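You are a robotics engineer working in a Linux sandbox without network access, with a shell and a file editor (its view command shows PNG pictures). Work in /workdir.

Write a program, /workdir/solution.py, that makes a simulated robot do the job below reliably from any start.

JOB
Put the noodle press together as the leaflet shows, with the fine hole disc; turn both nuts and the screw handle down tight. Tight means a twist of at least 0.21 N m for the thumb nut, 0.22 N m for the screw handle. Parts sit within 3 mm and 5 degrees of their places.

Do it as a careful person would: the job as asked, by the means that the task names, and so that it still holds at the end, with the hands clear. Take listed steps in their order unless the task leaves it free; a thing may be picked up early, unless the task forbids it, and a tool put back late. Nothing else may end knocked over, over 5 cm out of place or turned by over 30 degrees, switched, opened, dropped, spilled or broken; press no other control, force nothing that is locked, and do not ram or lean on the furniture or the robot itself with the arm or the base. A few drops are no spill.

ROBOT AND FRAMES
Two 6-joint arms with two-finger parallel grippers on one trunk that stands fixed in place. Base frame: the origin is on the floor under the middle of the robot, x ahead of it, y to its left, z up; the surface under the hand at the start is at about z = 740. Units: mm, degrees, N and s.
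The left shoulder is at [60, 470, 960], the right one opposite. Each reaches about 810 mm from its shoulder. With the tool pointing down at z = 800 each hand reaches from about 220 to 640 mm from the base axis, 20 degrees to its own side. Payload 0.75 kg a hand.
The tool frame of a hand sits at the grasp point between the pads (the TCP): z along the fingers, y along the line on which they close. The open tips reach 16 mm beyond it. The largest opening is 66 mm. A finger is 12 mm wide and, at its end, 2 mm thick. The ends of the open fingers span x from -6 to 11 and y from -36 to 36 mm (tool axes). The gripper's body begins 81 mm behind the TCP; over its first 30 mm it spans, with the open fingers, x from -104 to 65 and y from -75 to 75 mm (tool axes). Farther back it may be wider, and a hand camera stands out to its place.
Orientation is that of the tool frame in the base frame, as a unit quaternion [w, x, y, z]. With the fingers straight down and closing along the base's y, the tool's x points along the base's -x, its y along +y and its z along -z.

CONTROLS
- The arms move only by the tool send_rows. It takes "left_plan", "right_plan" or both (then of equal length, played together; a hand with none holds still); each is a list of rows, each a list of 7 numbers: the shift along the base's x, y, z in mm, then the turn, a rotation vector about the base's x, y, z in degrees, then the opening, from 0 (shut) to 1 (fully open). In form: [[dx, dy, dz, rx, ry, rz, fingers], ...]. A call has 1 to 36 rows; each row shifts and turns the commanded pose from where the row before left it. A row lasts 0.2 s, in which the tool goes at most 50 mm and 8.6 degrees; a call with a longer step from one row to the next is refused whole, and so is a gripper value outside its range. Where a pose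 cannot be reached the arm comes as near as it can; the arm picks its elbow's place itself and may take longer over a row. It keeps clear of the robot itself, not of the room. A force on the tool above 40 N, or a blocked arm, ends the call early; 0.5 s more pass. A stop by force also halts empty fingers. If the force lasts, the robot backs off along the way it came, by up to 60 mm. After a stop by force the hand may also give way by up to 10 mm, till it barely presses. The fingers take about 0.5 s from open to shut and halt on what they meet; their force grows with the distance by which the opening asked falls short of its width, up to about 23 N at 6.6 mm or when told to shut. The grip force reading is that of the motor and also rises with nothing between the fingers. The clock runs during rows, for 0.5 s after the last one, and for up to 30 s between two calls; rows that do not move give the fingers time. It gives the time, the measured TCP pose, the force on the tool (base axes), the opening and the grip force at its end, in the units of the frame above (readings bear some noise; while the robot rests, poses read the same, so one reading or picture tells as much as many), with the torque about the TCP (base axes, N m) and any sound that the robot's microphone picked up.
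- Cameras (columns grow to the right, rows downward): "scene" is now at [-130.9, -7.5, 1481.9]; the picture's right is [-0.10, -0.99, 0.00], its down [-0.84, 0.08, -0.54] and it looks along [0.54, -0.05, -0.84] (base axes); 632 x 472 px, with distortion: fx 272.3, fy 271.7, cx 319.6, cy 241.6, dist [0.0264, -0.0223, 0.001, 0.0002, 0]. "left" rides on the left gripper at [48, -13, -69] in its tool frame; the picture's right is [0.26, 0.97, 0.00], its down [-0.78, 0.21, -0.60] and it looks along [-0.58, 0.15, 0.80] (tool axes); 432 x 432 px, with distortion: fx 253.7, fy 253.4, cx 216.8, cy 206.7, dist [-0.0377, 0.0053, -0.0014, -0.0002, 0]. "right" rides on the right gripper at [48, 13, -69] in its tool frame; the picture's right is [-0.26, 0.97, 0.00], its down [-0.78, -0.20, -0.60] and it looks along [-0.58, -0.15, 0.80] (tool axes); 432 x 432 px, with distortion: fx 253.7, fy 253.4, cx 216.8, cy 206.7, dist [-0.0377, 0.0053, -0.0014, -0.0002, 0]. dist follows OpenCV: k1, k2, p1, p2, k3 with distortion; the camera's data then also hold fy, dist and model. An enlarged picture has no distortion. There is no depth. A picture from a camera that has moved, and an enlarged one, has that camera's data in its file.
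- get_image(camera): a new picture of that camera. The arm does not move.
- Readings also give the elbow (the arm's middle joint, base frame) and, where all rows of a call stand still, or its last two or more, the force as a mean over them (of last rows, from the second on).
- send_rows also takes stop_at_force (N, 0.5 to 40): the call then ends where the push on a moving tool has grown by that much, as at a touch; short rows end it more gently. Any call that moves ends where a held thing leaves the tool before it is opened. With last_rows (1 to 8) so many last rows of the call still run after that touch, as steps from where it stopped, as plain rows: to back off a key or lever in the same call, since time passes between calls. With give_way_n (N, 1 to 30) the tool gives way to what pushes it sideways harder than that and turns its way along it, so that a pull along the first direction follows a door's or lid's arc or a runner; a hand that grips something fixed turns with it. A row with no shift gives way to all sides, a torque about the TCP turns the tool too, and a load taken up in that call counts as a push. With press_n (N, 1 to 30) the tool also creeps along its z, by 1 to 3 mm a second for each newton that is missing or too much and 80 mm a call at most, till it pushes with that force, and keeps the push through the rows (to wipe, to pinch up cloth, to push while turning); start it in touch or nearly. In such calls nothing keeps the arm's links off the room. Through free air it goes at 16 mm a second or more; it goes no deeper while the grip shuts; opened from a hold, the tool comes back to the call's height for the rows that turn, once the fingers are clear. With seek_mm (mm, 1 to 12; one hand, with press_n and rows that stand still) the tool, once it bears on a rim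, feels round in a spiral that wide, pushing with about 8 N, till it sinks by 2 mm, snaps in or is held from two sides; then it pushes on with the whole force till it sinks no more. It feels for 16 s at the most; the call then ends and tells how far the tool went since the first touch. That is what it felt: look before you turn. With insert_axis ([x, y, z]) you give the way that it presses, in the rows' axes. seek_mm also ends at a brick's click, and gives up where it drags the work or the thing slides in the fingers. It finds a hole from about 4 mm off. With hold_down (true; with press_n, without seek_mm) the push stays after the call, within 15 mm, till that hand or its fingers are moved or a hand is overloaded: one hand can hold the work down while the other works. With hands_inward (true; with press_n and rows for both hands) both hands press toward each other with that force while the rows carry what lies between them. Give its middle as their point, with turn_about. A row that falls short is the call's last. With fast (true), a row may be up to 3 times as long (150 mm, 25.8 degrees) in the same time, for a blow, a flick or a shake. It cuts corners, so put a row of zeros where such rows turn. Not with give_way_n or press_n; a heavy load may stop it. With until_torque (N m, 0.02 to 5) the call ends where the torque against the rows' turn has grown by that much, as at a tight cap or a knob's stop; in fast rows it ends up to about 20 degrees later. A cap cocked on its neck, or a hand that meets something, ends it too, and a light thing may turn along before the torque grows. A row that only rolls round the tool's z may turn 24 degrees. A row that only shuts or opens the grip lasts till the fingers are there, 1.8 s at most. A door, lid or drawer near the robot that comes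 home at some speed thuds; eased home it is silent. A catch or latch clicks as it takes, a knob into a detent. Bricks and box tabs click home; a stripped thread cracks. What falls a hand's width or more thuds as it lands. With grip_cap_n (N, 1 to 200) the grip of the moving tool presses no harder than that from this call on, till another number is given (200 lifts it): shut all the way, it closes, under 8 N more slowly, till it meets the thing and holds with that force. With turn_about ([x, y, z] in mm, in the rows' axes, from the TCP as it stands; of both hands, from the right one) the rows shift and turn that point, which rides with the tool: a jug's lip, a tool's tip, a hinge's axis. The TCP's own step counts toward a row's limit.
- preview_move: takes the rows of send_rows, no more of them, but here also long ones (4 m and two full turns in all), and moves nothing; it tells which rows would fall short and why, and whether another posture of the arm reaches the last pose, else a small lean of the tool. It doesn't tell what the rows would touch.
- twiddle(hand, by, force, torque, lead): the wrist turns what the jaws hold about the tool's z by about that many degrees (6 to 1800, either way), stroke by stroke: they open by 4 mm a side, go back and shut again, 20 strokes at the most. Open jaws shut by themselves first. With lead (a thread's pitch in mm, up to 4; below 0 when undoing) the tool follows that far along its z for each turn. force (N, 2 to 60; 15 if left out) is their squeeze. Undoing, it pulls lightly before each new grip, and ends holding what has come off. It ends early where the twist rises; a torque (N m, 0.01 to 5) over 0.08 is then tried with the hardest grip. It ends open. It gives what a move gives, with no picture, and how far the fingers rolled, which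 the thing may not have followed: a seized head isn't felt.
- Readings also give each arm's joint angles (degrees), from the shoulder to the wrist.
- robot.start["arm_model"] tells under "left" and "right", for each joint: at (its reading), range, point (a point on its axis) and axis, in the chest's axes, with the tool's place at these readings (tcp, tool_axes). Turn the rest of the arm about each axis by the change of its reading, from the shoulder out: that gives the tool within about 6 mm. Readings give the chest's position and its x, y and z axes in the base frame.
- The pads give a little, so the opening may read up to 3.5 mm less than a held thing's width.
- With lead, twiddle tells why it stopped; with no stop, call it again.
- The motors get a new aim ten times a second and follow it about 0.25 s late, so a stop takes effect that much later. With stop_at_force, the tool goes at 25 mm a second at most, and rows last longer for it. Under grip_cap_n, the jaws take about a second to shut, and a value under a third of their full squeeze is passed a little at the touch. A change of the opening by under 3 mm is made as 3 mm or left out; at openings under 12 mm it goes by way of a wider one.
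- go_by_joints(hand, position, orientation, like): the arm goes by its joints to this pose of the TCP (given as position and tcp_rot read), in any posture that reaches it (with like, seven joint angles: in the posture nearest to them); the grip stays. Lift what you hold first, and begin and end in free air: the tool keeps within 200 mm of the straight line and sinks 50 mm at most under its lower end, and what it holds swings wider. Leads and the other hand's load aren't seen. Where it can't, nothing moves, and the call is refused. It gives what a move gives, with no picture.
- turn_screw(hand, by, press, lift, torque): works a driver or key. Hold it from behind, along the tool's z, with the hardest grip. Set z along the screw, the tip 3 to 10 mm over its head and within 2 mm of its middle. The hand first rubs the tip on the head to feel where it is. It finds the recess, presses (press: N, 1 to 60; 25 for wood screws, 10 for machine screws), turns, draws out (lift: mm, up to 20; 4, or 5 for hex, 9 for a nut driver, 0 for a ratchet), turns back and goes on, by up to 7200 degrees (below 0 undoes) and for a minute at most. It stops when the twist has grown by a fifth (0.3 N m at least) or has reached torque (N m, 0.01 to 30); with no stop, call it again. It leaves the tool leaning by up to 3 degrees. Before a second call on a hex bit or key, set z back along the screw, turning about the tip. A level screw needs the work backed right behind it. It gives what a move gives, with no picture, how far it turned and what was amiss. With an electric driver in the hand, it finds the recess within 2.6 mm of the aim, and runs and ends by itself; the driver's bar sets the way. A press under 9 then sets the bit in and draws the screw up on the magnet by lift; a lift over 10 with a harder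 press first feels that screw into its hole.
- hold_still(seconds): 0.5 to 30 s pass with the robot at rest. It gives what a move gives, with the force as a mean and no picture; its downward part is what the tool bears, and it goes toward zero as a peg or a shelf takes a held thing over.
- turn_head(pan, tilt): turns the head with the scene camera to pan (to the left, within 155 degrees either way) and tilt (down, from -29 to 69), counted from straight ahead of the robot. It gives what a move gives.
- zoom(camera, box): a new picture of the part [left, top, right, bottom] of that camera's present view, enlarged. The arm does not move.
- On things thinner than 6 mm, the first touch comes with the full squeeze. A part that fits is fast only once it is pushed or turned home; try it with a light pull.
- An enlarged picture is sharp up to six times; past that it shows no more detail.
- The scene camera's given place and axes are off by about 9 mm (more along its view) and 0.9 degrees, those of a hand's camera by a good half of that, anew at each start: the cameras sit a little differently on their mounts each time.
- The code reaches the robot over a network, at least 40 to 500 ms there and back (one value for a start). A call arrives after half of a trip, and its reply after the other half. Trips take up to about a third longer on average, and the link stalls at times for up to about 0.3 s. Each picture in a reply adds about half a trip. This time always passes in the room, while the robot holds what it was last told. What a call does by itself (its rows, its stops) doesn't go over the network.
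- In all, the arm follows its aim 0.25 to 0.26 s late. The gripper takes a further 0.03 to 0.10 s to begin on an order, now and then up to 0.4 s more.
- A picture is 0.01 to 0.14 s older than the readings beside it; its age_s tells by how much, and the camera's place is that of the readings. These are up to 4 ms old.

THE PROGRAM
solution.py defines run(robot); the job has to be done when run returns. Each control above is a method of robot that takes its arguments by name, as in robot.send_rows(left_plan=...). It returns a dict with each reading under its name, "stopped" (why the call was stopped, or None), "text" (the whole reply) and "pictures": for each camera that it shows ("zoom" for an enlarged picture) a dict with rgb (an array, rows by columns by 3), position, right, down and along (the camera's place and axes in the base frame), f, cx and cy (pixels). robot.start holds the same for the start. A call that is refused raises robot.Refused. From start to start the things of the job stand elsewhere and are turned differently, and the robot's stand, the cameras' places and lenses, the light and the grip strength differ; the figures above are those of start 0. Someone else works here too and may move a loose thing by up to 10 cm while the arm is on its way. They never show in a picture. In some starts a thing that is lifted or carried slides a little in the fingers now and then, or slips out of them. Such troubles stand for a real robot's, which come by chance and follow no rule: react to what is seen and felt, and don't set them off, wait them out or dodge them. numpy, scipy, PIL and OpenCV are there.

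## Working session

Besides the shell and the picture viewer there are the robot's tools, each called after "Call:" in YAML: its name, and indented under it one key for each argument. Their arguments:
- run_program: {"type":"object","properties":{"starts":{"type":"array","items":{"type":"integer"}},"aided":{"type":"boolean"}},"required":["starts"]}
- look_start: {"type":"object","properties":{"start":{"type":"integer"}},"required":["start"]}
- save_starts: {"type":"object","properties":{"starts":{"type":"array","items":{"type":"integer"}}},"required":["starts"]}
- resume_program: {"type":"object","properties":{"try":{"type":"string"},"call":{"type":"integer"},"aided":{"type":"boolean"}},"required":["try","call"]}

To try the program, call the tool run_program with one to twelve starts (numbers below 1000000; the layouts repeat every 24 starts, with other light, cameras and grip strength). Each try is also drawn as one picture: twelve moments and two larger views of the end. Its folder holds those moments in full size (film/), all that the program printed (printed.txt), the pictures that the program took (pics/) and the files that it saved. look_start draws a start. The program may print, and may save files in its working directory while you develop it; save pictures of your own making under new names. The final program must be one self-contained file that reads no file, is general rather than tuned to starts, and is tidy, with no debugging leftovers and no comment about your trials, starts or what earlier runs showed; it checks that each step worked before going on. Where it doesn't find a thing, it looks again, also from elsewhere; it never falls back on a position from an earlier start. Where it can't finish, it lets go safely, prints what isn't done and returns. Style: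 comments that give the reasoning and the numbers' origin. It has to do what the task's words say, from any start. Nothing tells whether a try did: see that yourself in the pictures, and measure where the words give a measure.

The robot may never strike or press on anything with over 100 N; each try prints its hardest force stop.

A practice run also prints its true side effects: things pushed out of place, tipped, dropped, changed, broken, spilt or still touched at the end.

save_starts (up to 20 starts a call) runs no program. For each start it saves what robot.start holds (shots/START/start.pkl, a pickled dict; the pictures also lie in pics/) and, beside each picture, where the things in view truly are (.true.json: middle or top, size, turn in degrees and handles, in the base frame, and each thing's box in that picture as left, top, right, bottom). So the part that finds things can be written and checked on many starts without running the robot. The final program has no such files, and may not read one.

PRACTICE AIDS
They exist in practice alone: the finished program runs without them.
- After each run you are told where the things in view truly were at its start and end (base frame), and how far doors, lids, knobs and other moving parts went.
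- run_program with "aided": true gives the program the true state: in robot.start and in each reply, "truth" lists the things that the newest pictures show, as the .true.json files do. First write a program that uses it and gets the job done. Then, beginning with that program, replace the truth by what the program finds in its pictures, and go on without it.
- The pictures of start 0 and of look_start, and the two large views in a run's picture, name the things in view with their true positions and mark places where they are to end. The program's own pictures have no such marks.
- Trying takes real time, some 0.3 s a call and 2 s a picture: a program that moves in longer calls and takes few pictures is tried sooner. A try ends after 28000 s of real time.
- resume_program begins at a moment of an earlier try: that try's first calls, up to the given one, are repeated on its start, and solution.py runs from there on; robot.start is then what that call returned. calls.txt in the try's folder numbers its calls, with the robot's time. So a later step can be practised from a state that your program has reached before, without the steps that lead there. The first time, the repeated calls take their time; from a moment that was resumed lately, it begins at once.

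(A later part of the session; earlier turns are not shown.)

Call:
resume_program:
  try: "028_start0"
  call: 388
  aided: true

```text
start 0: the program crashed; ended at 467 s after 4 calls; force stops 1, the hardest at 40 N; side effects: none; picture: runs/029_start0/film.png
truly, at the start (base frame, mm): press frame middle [466.0, -44.0, 850.0], turned -123.0 degrees; catch dish middle [427.0, 390.0, 748.0], turned -143.0 degrees; fine hole disc middle [300.0, 240.0, 753.0], turned -90.0 degrees; press barrel middle [298.0, 62.0, 770.0], turned 52.0 degrees; press piston middle [324.0, -210.0, 777.0], turned 111.0 degrees; cross bar middle [456.0, -425.0, 751.0], turned -172.0 degrees; thumb nut middle [421.0, -228.0, 748.0], turned 3.0 degrees; thumb nut middle [317.0, -88.0, 748.0], turned -164.0 degrees; screw handle middle [289.0, -315.0, 752.0], turned 161.0 degrees; star disc middle [300.0, 140.0, 753.0], turned -90.0 degrees
truly, at the end (base frame, mm): press frame middle [367.0, -136.0, 850.0], turned -139.0 degrees; catch dish middle [368.0, -133.0, 762.0], turned -40.0 degrees; press barrel middle [369.0, -135.0, 848.0], turned 18.0 degrees; press piston middle [370.0, -135.0, 855.0], turned 97.0 degrees; cross bar middle [368.0, -136.0, 941.0], turned -139.0 degrees; thumb nut middle [421.0, -228.0, 748.0], turned 3.0 degrees; thumb nut middle [399.0, -250.0, 748.0], turned -109.0 degrees; screw handle middle [289.0, -315.0, 752.0], turned 161.0 degrees; noodle press leaflet middle [743.0, -51.0, 873.0], turned -91.0 degrees
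  !! stop at call 392 send_rows stopped in row 24 (right hand): the force on the tool passed its limit at 40 N (the readings are from after the stop); the commanded pose is now the measured one
== checkpoint 392 CRASH t=467 cpu=0
Traceback (most recent call last):
  File "solution.py", line 2215, in run
    guarded(job,go)
    ~~~~~~~^^^^^^^^
  File "solution.py", line 2187, in guarded
    try: f()
         ~^^
  File "solution.py", line 2202, in go
    sh=arm.push(shifted(p0,-d*UP)); print(d,sh); tell('touch')
  File "solution.py", line 1135, in push
    self.glide(tool, pace, learn=0)
    ~~~~~~~~~~^^^^^^^^^^^^^^^^^^^^^
  File "solution.py", line 1118, in glide
    return self.follow(self.line(tool, pace), learn, **options)
           ~~~~~~~~~~~^^^^^^^^^^^^^^^^^^^^^^^^^^^^^^^^^^^^^^^^^
  File "solution.py", line 1091, in follow
    raise Trouble(f"the {self.hand} hand met something")
<run_path>.Trouble: the right hand met something
```

```bash
cd /workdir && cut -c1-260 runs/029_start0/printed.txt | grep -v "crept" | head -60
```

```text
  !! stop at call 392 send_rows stopped in row 24 (right hand): the force on the tool passed its limit at 40 N (the readings are from after the stop); the commanded pose is now the measured one
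== checkpoint 392 CRASH t=467 cpu=0
Traceback (most recent call last):
  File "solution.py", line 2215, in run
    guarded(job,go)
    ~~~~~~~^^^^^^^^
  File "solution.py", line 2187, in guarded
    try: f()
         ~^^
  File "solution.py", line 2202, in go
    sh=arm.push(shifted(p0,-d*UP)); print(d,sh); tell('touch')
  File "solution.py", line 1135, in push
    self.glide(tool, pace, learn=0)
    ~~~~~~~~~~^^^^^^^^^^^^^^^^^^^^^
  File "solution.py", line 1118, in glide
    return self.follow(self.line(tool, pace), learn, **options)
           ~~~~~~~~~~~^^^^^^^^^^^^^^^^^^^^^^^^^^^^^^^^^^^^^^^^^
  File "solution.py", line 1091, in follow
    raise Trouble(f"the {self.hand} hand met something")
<run_path>.Trouble: the right hand met something
```

```bash
cd /workdir && wc -l src/* dev/*.py && ls runs | tail -5
```

```text
   107 src/10_geom.py
   145 src/20_shape.py
   217 src/30_parts.py
   212 src/40_fit.py
    46 src/50_kin.py
   160 src/55_belief.py
    44 src/60_room.py
   213 src/70_arm.py
    85 src/75_find.py
   154 src/80_rig.py
   337 src/85_plan.py
   229 src/87_handle.py
   148 src/90_job.py
    65 dev/arm1.py
    35 dev/base0.py
    39 dev/bundle.py
    34 dev/calB.py
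    30 dev/calB2.py
   100 dev/dims.py
    18 dev/draw.py
    44 dev/expB.py
    27 dev/expC.py
    28 dev/expD.py
     9 dev/expE.py
    25 dev/expF.py
    34 dev/expG.py
    11 dev/expH.py
     5 dev/expI.py
    23 dev/expJ.py
     2 dev/fails.py
    34 dev/fing.py
    40 dev/fing2.py
    79 dev/harness.py
    18 dev/lagfit.py
    14 dev/lay.py
    41 dev/offl.py
   196 dev/old_40_fit.py
   136 dev/old_90_job.py
    54 dev/plantest.py
    47 dev/scn.py
    11 dev/show.py
     7 dev/sub.py
     4 dev/tools.py
    12 dev/top.py
  3319 total
025_start0
026_start0
027_start0
028_start0
029_start0
```

```bash
cd /workdir && cat src/10_geom.py src/20_shape.py src/30_parts.py
```

```text
import collections
import functools
import itertools

import cv2
import numpy as np
from scipy.spatial import ConvexHull
from scipy.spatial.distance import cdist
from scipy.spatial.transform import Rotation

UP = np.array([0.0, 0.0, 1.0])
TABLE = 740.0  # height of the work surface, from the task


# ---------------------------------------------------------------- poses (4 x 4, mm and degrees)

def rot(vector):
    return cv2.Rodrigues(np.radians(np.asarray(vector, float)))[0]


def turn_of(matrix):
    return Rotation.from_matrix(matrix[:3, :3]).as_rotvec(degrees=True)


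def pose(place=(0, 0, 0), turn=(0, 0, 0)):
    out = np.eye(4)
    out[:3, :3] = turn if np.ndim(turn) == 2 else rot(turn)
    out[:3, 3] = place
    return out


def upright(x, y, z, yaw=0.0):
    return pose((x, y, z), (0, 0, yaw))


def spun(angle):
    return upright(0, 0, 0, angle)


def inv(t):
    return pose(-t[:3, :3].T @ t[:3, 3], t[:3, :3].T)


def apply(t, points):
    return np.asarray(points, float) @ t[:3, :3].T + t[:3, 3]


def shifted(t, by):
    return pose(t[:3, 3] + by, t[:3, :3])


def turned_about(t, point, turn):
    return pose(point, turn) @ shifted(t, -point)


def unit(v):
    v = np.asarray(v, float)
    return v / np.maximum(np.linalg.norm(v, axis=-1, keepdims=True), 1e-12)


def norm(v):
    return float(np.linalg.norm(v))


def wrap(angle, period=360.0):
    return (angle + period / 2) % period - period / 2


def bearing(v):
    return float(np.degrees(np.arctan2(v[1], v[0])))


def yaw_of(t):
    return bearing(t[:3, 0])


def swing(a, b):
    """The least turn that takes direction a to direction b."""
    a, b = unit(a), unit(b)
    axis = np.cross(a, b)
    return unit(axis) * np.degrees(np.arctan2(norm(axis), a @ b))


def tilt_of(t):
    return norm(swing(t[:3, 2], UP))


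def gap(a, b):
    """Shift and turn, in base axes, from pose a to pose b."""
    return np.r_[b[:3, 3] - a[:3, 3], turn_of(b[:3, :3] @ a[:3, :3].T)]


def nudged(t, by):
    return pose(t[:3, 3] + by[:3], rot(by[3:]) @ t[:3, :3])


def lever(arm):
    """Takes a small shift and turn about one point to the same about a point that lies arm farther."""
    out = np.eye(6)
    out[:3, 3:] = np.radians(np.cross(np.eye(3), arm)).T
    return out


def both_turned(t):
    return np.kron(np.eye(2), t[:3, :3])


# ---------------------------------------------------------------- shapes: edges to look for, solids that hide them

class Shape:
    """Edge samples and solids of one rigid thing, in its own frame.

    A sample has a point, a tangent, the normals of the two faces that meet there, the radius by which
    the edge is rounded, and weights for when it shows as an outline and as a crease.
    """

    def __init__(self, step=1.5):
        self.step = step
        self.rows = []
        self.cones = np.zeros((0, 6))
        self.hulls = []
        self.group = 0

    def _add(self, points, tangent, n1, n2, radius, outline, crease, smear=0.0):
        self.group += 1
        columns = [points, tangent, n1, n2]
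        count = len(points)
        extra = [np.broadcast_to(v, count)[:, None] for v in (radius, outline, crease, smear, self.group)]
        self.rows.append(np.hstack([np.broadcast_to(c, (count, 3)) for c in columns] + extra))

    def _along(self, a, b, count=None):
        a, b = np.asarray(a, float), np.asarray(b, float)
        count = count or max(2, int(norm(np.round(b - a)) / self.step))
        return a + (b - a) * ((np.arange(count) + 0.5) / count)[:, None]

    def line(self, a, b, n1, n2, radius=0.0, outline=1.0, crease=0.0):
        self._add(self._along(a, b), unit(np.subtract(b, a)), unit(n1), unit(n2), radius, outline, crease)

    def rod(self, a, b, radius, weight=1.0, smear=0.0):
        """The two outlines of a round rod; smear averages the picture along it, over a thread's pitch."""
        for side in (1, -1):
            self._add(self._along(a, b), side * unit(np.subtract(b, a)), 0, 0, radius, weight, 0, smear)

    def circle(self, at, r, z, n1, n2, outline=1.0, crease=0.0, smear=0.0):
        count = max(12, int(2 * np.pi * round(r) / self.step))
        angle = np.arange(count) * 2 * np.pi / count
        out = np.c_[np.cos(angle), np.sin(angle), np.zeros(count)]
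        normals = [out * n[0] + UP * n[1] for n in (unit(n1), unit(n2))]
        self._add(out * r + (*at, z), np.cross(UP, out), *normals, 0, outline, crease, smear)

    def turned(self, profile, at=(0, 0), closed=False, ribs=0):
        """A lathed solid. The profile runs anticlockwise in (r, z): (r, z, outline weight, crease weight)."""
        corners = np.array([p[:2] for p in profile], float)
        ends = np.roll(corners, -1, 0)
        normals = unit((ends - corners)[:, ::-1] * (1, -1))
        last = len(profile) if closed else len(profile) - 1
        for i, (r, z, outline, crease) in enumerate(profile):
            if (closed or 0 < i < last) and (outline or crease):
                self.circle(at, r, z, normals[i - 1], normals[i], outline, crease, ribs and r * 2 * np.pi / ribs)
            if i < last:
                self.cones = np.vstack([self.cones, (*at, r, z, *ends[i])])

    def solid(self, points):
        self.hulls.append(ConvexHull(np.asarray(points, float)).equations)

    def box(self, low, high, radius=0.0, top=0.0, bottom=1.0, sides=0.0):
        """A box with rounded edges; top and sides weigh its creases, bottom its lower outline."""
        low, high = np.add(low, radius, dtype=float), np.subtract(high, radius, dtype=float)
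        axes = np.eye(3)
        self.hulls.append(np.r_[np.c_[axes, -high], np.c_[-axes, low]])
        for k in range(3):
            i, j = (k + 1) % 3, (k + 2) % 3
            for si, sj in itertools.product((-1, 1), repeat=2):
                a = low.copy()
                a[i], a[j] = (low, high)[si > 0][i], (low, high)[sj > 0][j]
                b = a.copy()
                b[k] = high[k]
                below = k < 2 and a[2] == low[2]
                self.line(a, b, si * axes[i], sj * axes[j], radius, bottom if below else 1.0,
                          sides if k == 2 else 0.0 if below else top)

    def done(self):
        rows = np.vstack(self.rows)
        self.point, self.tangent, self.n1, self.n2 = (rows[:, i:i + 3] for i in (0, 3, 6, 9))
        self.radius, self.outline, self.crease, self.smear, self.group = rows[:, 12:].T
        self.smooth = ~self.n1.any(1)
        low = (self.point - self.radius[:, None]).min(0)
        high = (self.point + self.radius[:, None]).max(0)
        self.middle, self.size = (low + high) / 2, norm(high - low)
        return self

    def edges(self, eye, which=slice(None)):
        """Where the samples lie as seen from eye, their weights, and a way out of the solid from each."""
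        point, n1, n2 = self.point[which], self.n1[which], self.n2[which]
        radius, smooth = self.radius[which], self.smooth[which]
        view = unit(eye - point)
        side = unit(np.cross(self.tangent[which], view))
        side *= np.where(smooth | ((side * (n1 + n2)).sum(1) > 0), 1, -1)[:, None]
        # A sight line grazes a round edge a little before its middle.
        across = np.linalg.norm(np.cross(self.tangent[which], eye - point), axis=1)
        lead = np.clip(radius / np.maximum(across, 1e-6), 0, 0.9)[:, None]
        toward = unit(view - self.tangent[which] * (view * self.tangent[which]).sum(1, keepdims=True))
        side = side * np.sqrt(1 - lead ** 2) + toward * lead
        f1, f2 = (n1 * view).sum(1), (n2 * view).sum(1)
        outline = smooth | (f1 * f2 < 0)
        crease = (f1 > 0.03) & (f2 > 0.03)
        out = np.where(outline[:, None], side, unit(n1 + n2))
        weight = np.where(outline, self.outline[which], np.where(crease, self.crease[which], 0))
        return point + out * radius[:, None], weight, out

    def hides(self, points, eye):
        """Whether this shape lies between each of the points and the eye (all in its own frame)."""
        ray = eye - points
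        hit = np.zeros(len(points), bool)
        with np.errstate(divide="ignore", invalid="ignore"):
            for planes in self.hulls:
                rate = ray @ planes[:, :3].T
                t = -(points @ planes[:, :3].T + planes[:, 3]) / np.where(rate == 0, 1e-12, rate)
                enter = np.where(rate < 0, t, 0).max(1).clip(0)
                hit |= enter < np.where(rate >= 0, t, 1).min(1).clip(None, 1)
            if len(self.cones):
                cx, cy, r0, z0, r1, z1 = self.cones.T
                x, y, z = points[:, :1] - cx, points[:, 1:2] - cy, points[:, 2:]
                dx, dy, dz = ray[:, :1], ray[:, 1:2], ray[:, 2:]
                flat = abs(z1 - z0) < 1e-6
                t = (z0 - z) / dz
                r = np.hypot(x + t * dx, y + t * dy)
                hit |= (flat & (t > 0) & (t < 1) & ((r - r0) * (r - r1) < 0)).any(1)
                slope = np.where(flat, 0, (r1 - r0) / np.where(flat, 1, z1 - z0))
                r, dr = r0 + slope * (z - z0), slope * dz
                a, b, c = dx * dx + dy * dy - dr * dr, x * dx + y * dy - r * dr, x * x + y * y - r * r
                root = np.sqrt(b * b - a * c)
                for t in ((-b - root) / a, (-b + root) / a):
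                    height = z + t * dz
                    hit |= (~flat & (t > 0) & (t < 1) & ((height - z0) * (height - z1) < 0)).any(1)
        return hit


class Balls:
    """A rough outline of an arm, for what it hides."""

    def __init__(self, balls):
        self.balls, self.middle = balls, balls[:, :3].mean(0)
        self.size = 2 * (np.linalg.norm(balls[:, :3] - self.middle, axis=1) + balls[:, 3]).max()

    def hides(self, points, eye):
        ray, centres = points - eye, self.balls[:, :3] - eye
        along = unit(ray) @ centres.T
        within = (centres ** 2).sum(1) - along ** 2 < self.balls[:, 3] ** 2
        return (within & (along > 0) & (along < np.linalg.norm(ray, axis=1)[:, None])).any(1)


# ---------------------------------------------------------------- the things of the job (sizes measured in pictures)

def can(r, z0, z1, x=0.0, wall=np.inf):
    """A block of bulk, for keeping clear: centre, half sizes, corner radius, wall thickness."""
    return x, 0, (z0 + z1) / 2, 0, 0, (z1 - z0) / 2, r, wall


def slab(low, high):
    return (*np.add(low, high) / 2, *np.subtract(high, low) / 2, 0, np.inf)


def ring_of(r, z, count=8, x=0.0):
    angle = np.arange(count) * 2 * np.pi / count
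    return np.c_[x + r * np.cos(angle), r * np.sin(angle), np.full(count, z)]


def grid(xs, ys, zs):
    return np.array(list(itertools.product(xs, ys, zs)), float)


class Kind:
    """A kind of thing: its edges, its bulk, spots that show its colour, how it lies on the table, and the
    turn after which it looks the same (0 for a round thing)."""

    def __init__(self, name, shape, bulk, spots, period=0, rest=pose()):
        self.name, self.shape, self.spots, self.period, self.rest = name, shape.done(), spots, period, rest
        self.bulk, self.yaws = np.array(bulk, float), (0, max(period, 1), 6)
        self.balls = np.vstack([self._skin(*block) for block in self.bulk])

    @staticmethod
    def _skin(x, y, z, hx, hy, hz, r, _):
        """Points (as balls of no radius) on the outside of one block."""
        def steps(half):
            return np.linspace(-half, half, int(half / 9) + 2)
        if r:
            points = np.vstack([ring_of(r, h, int(r / 3) + 6) for h in steps(hz)])
        else:
            points = grid(steps(hx), steps(hy), steps(hz))
        return np.c_[points + (x, y, z), np.zeros(len(points))]

    def lying(self, x, y, yaw=0.0):
        return upright(x, y, TABLE, yaw) @ self.rest


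BASE_TOP, LEDGE, RING_TOP, STUD_TOP, STUD = 14.0, 75.0, 90.0, 220.0, 75.0


def frame_kind():
    s, bulk = Shape(), [slab((-95, -65, 0), (95, 65, BASE_TOP)), can(33, 70, RING_TOP, wall=5)]
    s.box((-95, -65, -1), (95, 65, BASE_TOP), 5.5, bottom=0.5)
    for x in (-STUD, STUD):
        s.rod((x, 0, 21), (x, 0, 190), 7)
        s.rod((x, 0, 191), (x, 0, 218), 3.7, 0.6, 2.5)
        s.turned([(11, 12, 0, 0), (11, 18, 0.3, 0), (7, 20, 0, 0), (7, 190, 1, 0.3), (3.6, 190, 0, 0),
                  (3.6, 219, 0, 0), (3.3, STUD_TOP, 1, 0.3), (0, STUD_TOP, 0, 0)], (x, 0))
        near, far = sorted(np.sign(x) * np.array([31, 86]))
        s.box((near, -11, 70), (far, 11, 82), 2)
        bulk += [can(7, 12, 190, x), can(4, 190, STUD_TOP, x), can(11, 12, 18, x), slab((near, -11, 70), (far, 11, 82))]
    s.turned([(19, 70, 1, 0), (33, 70, 1, 0), (33, RING_TOP, 1, 0.5), (28.4, RING_TOP, 1, 0.5), (26.3, LEDGE, 0, 0.3),
              (19, LEDGE, 1, 0.3)], closed=True)
    s.rod((0, 0, 70), (0, 0, RING_TOP), 33)
    return Kind("frame", s, bulk, {"green": grid((-85, -45, 0, 45, 85), (-55, -30, 30, 55), [BASE_TOP])}, 180)


def dish_kind():
    s = Shape()
    s.turned([(0, 0, 0, 0), (41.4, 0, 1, 0), (50.35, 16.1, 1, 0), (50.5, 17, 1, 0.5), (47.35, 17, 1, 1),
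              (40.6, 1.2, 0, 1), (0, 1.2, 0, 0)])
    return Kind("dish", s, [can(50.3, 0, 17, wall=9)], {"grey": np.r_[ring_of(44, 9, 12), ring_of(20, 1)]})


def disc_kind():
    s = Shape(1.0)
    s.turned([(0, 0, 0, 0), (23.7, 0, 1, 0), (25.5, 1.8, 1, 0), (25.5, 2.4, 1, 0), (24.9, 3, 1, 0), (0, 3, 0, 0)])
    # Both discs lie on stands 12 mm high.
    return Kind("disc", s, [can(25.5, 0, 3)], {"brass": ring_of(21.5, 3, 12)}, rest=pose((0, 0, 12)))


def stand_kind():
    s = Shape()
    s.turned([(0, 0, 0, 0), (18, 0, 1, 0), (18, 12, 1, 0), (0, 12, 0, 0)])
    return Kind("stand", s, [can(18, 0, 12)], {})


def barrel_kind():
    s = Shape()
    s.turned([(21.5, 0, 1, 0), (24, 0, 1, 0), (25, 1, 1, 0), (25, 58.5, 1, 0), (23.5, 60, 1, 0), (21.5, 60, 1, 1)],
             closed=True)
    s.rod((0, 0, 2), (0, 0, 58), 25)
    return Kind("barrel", s, [can(25, 0, 60, wall=3.5)], {"brass": np.r_[ring_of(20, 8), ring_of(20, 28)]})


def piston_kind():
    s = Shape(1.0)
    s.turned([(0, 0, 0, 0), (19.9, 0, 1, 0), (20.9, 1, 1, 0), (20.9, 19, 1, 0), (19.9, 20, 1, 0), (8.9, 20, 0, 0.4),
              (8.9, 74, 1, 0), (7.9, 75, 1, 0.3), (0, 75, 0, 0)])
    s.rod((0, 0, 2), (0, 0, 18), 20.9)
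    s.rod((0, 0, 20), (0, 0, 73), 8.9)
    return Kind("piston", s, [can(20.9, 0, 20), can(8.9, 20, 75)],
                {"grey": np.r_[ring_of(16, 10), grid((0,), (0,), (35, 45, 55, 65))]})


def bar_kind():
    s = Shape()
    s.box((-92, -15, 0), (92, 15, 14), 0.2, top=0.3, bottom=0.6)
    for x in (-STUD, STUD):
        s.circle((x, 0), 4.75, 14, (0, 1), (-1, 0), 1, 1)
    s.turned([(14, 14, 0, 1), (14, 22, 1, 0.3), (8.4, 22, 1, 0.5), (6.4, 20, 0, 0), (0, 20, 0, 0)])
    s.rod((0, 0, 15), (0, 0, 21), 14)
    return Kind("bar", s, [slab((-92, -15, 0), (92, 15, 14)), can(14, 14, 22)],
                {"green": grid((-86, -60, -45, -30, 30, 45, 60, 86), (-8, 8), (10,)), "brass": ring_of(11, 22, 6)}, 180)


def nut_kind():
    s = Shape(0.8)
    s.turned([(4.3, 0, 0, 0), (9.6, 0, 1, 0), (9.6, 4.4, 0, 0), (14.83, 4.4, 0.6, 0), (14.83, 14.9, 0.6, 0),
              (13.7, 16, 0.6, 0), (4.3, 16, 1, 1)], closed=True, ribs=18)
    s.rod((0, 0, 4.4), (0, 0, 15), 14.9)
    return Kind("nut", s, [can(15, 4.4, 16), can(9.6, 0, 4.4)], {"brass": ring_of(10, 16)})


def screw_kind():
    s = Shape(1.0)
    s.box((-31, -9, 81), (31, 9, 99), 6)
    s.turned([(0, 0, 0, 0), (4, 0, 1, 0), (5, 1.5, 0, 0), (5, 57, 0, 0), (11, 57, 1, 0.5), (11, 63, 1, 0.5),
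              (7, 63, 0, 0.3), (7, 83, 0, 0)])
    s.rod((0, 0, 3), (0, 0, 55), 5.56, 0.6, 4)
    s.rod((0, 0, 57), (0, 0, 63), 11)
    s.rod((0, 0, 63), (0, 0, 81), 7)
    # Lying, it rests on collar and handle, so its tip points 3 degrees up.
    return Kind("screw", s, [can(6, 0, 57), can(11, 57, 63), can(7, 63, 81), slab((-31, -9, 81), (31, 9, 99))],
                {"red": grid((-24, -12, 0, 12, 24), (0,), (87, 93)), "grey": grid((0,), (0,), (10, 25, 40, 60))},
                360, pose((0, 60, 14.1), (93, 0, 0)))


def block_kind():
    s = Shape()
    s.box((-20, -20, 0), (20, 20, 58), 0.3, top=0.4, sides=0.3)
    s.circle((0, 0), 7.5, 58, (0, 1), (-1, 0), 1, 1)
    return Kind("block", s, [slab((-20, -20, 0), (20, 20, 58))],
                {"brass": np.r_[ring_of(15, 58), ring_of(15, 12)]}, 90)


def leaflet_kind():
    """The leaning board, in its own plane: its rim, the printed grid and the dark view from above."""
    s = Shape(4.0)
    s.box((-210, 0, -2), (210, 302, 0), top=1.0)
    lines = [((x, 7), (x, 271)) for x in np.linspace(-201, 201, 6)] + [((-201, y), (201, y)) for y in (7, 139, 271)]
    patch = [(123.4, 38.7), (196.3, 38.7), (196.3, 87.8), (123.4, 87.8)]
    for weight, edges in ((0.4, lines), (1.0, zip(patch, patch[1:] + patch[:1]))):
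        for a, b in edges:
            s.line((*a, 0), (*b, 0), UP, UP, 0, 0, weight)
    return Kind("leaflet", s, [slab((-210, 0, -25), (210, 302, 0))], {"green": grid((130, 142, 178, 190), (44, 82), (0,))},
                360, pose((0, -94, 1), (61, 0, 0)))


FRAME, DISH, DISC, STAND, BARREL, PISTON, BAR, NUT, SCREW, BLOCK, LEAFLET = (make() for make in (
    frame_kind, dish_kind, disc_kind, stand_kind, barrel_kind, piston_kind, bar_kind, nut_kind, screw_kind,
    block_kind, leaflet_kind))
LEAFLET.yaws = (-120, -59, 2)  # it faces the robot


# ---------------------------------------------------------------- the gripper (tool axes)

WIDEST, TIP = 66.0, 16.0


def finger_section(z, opening):
    """x range, inner and outer y of a finger at depth z. The fingers are wedges whose tips meet first."""
    back = TIP - z
    inner = opening / 2 - 0.1 + 0.103 * back
    return -1.8 - 0.371 * back, 8.2 + 0.17 * back, inner, inner + 1.9 + 0.447 * back


def lowest_tip(tool, opening):
    low, high, _, outer = finger_section(TIP, opening)
    return apply(tool, grid((low, high), (-outer, outer), [TIP]))[:, 2].min()


@functools.lru_cache(64)
def jaws(opening):
    """The fingers as the hand's camera sees them."""
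    s = Shape(0.7)
    for side in (-1, 1):
        def corner(z, which):
            low, high, inner, outer = finger_section(z, opening)
            x, y = ((high - 0.02 * (TIP - z), inner), (low, inner), (high + 0.02 * (TIP - z) - 0.2, outer), (low, outer))[which]
            return x, side * y, z
        inside, outside, front, back = (0, -side, -0.1), (0, side, 0.35), (1, 0, 0.2), (-1, 0, 0.35)
        s.line(corner(TIP, 0), corner(-29, 0), inside, front)
        s.line(corner(TIP, 1), corner(-39, 1), inside, back)
        s.line(corner(TIP, 2), corner(-19, 2), outside, front)
        s.line(corner(TIP, 0), corner(TIP, 1), inside, UP)
        s.line(corner(TIP, 0), corner(TIP, 2), front, UP)
        s.solid([corner(z, k) for z in (TIP, -52) for k in range(4)])
        s.solid([corner(z, k) for z in (-36, -75) for k in range(4)]
                + [(30, side * y, -52) for y in finger_section(-52, opening)[2:]])
    return s.done()


@functools.lru_cache(64)
def hand_balls(hand, opening):
    """Balls (x, y, z, radius) that fill the fingers, and those that fill the rest of the hand."""
    fingers = []
    for z in (15, 9, 2, -7, -18, -30, -42, -54, -68):
        low, high, inner, outer = finger_section(max(z, -56), opening)
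        r = min((outer - inner) / 2, 1 + (TIP - z) / 4)
        high = 29 if z < -45 else high  # near its root the finger bulges toward the camera
        fingers += [(x, side * (inner + outer) / 2, z, r) for side in (-1, 1)
                    for x in np.linspace(low + 0.7 * r, high - 0.7 * r, 3)]
    body = [(x, y, -95, 17) for x in (-21, 11) for y in np.linspace(-62, 62, 8)]
    body += [(52, 16 if hand == "right" else -16, -93, 17), (32, 0, -98, 14),  # the hand's camera on its stalk
             (-96, 0, -121, 27), (-80, 0, -138, 27), (-50, 0, -135, 20),  # the housing opposite
             (-8, 0, -130, 38), (0, 0, -165, 33), (0, 0, -200, 38)]
    return np.array(fingers), np.array(body, float)
```

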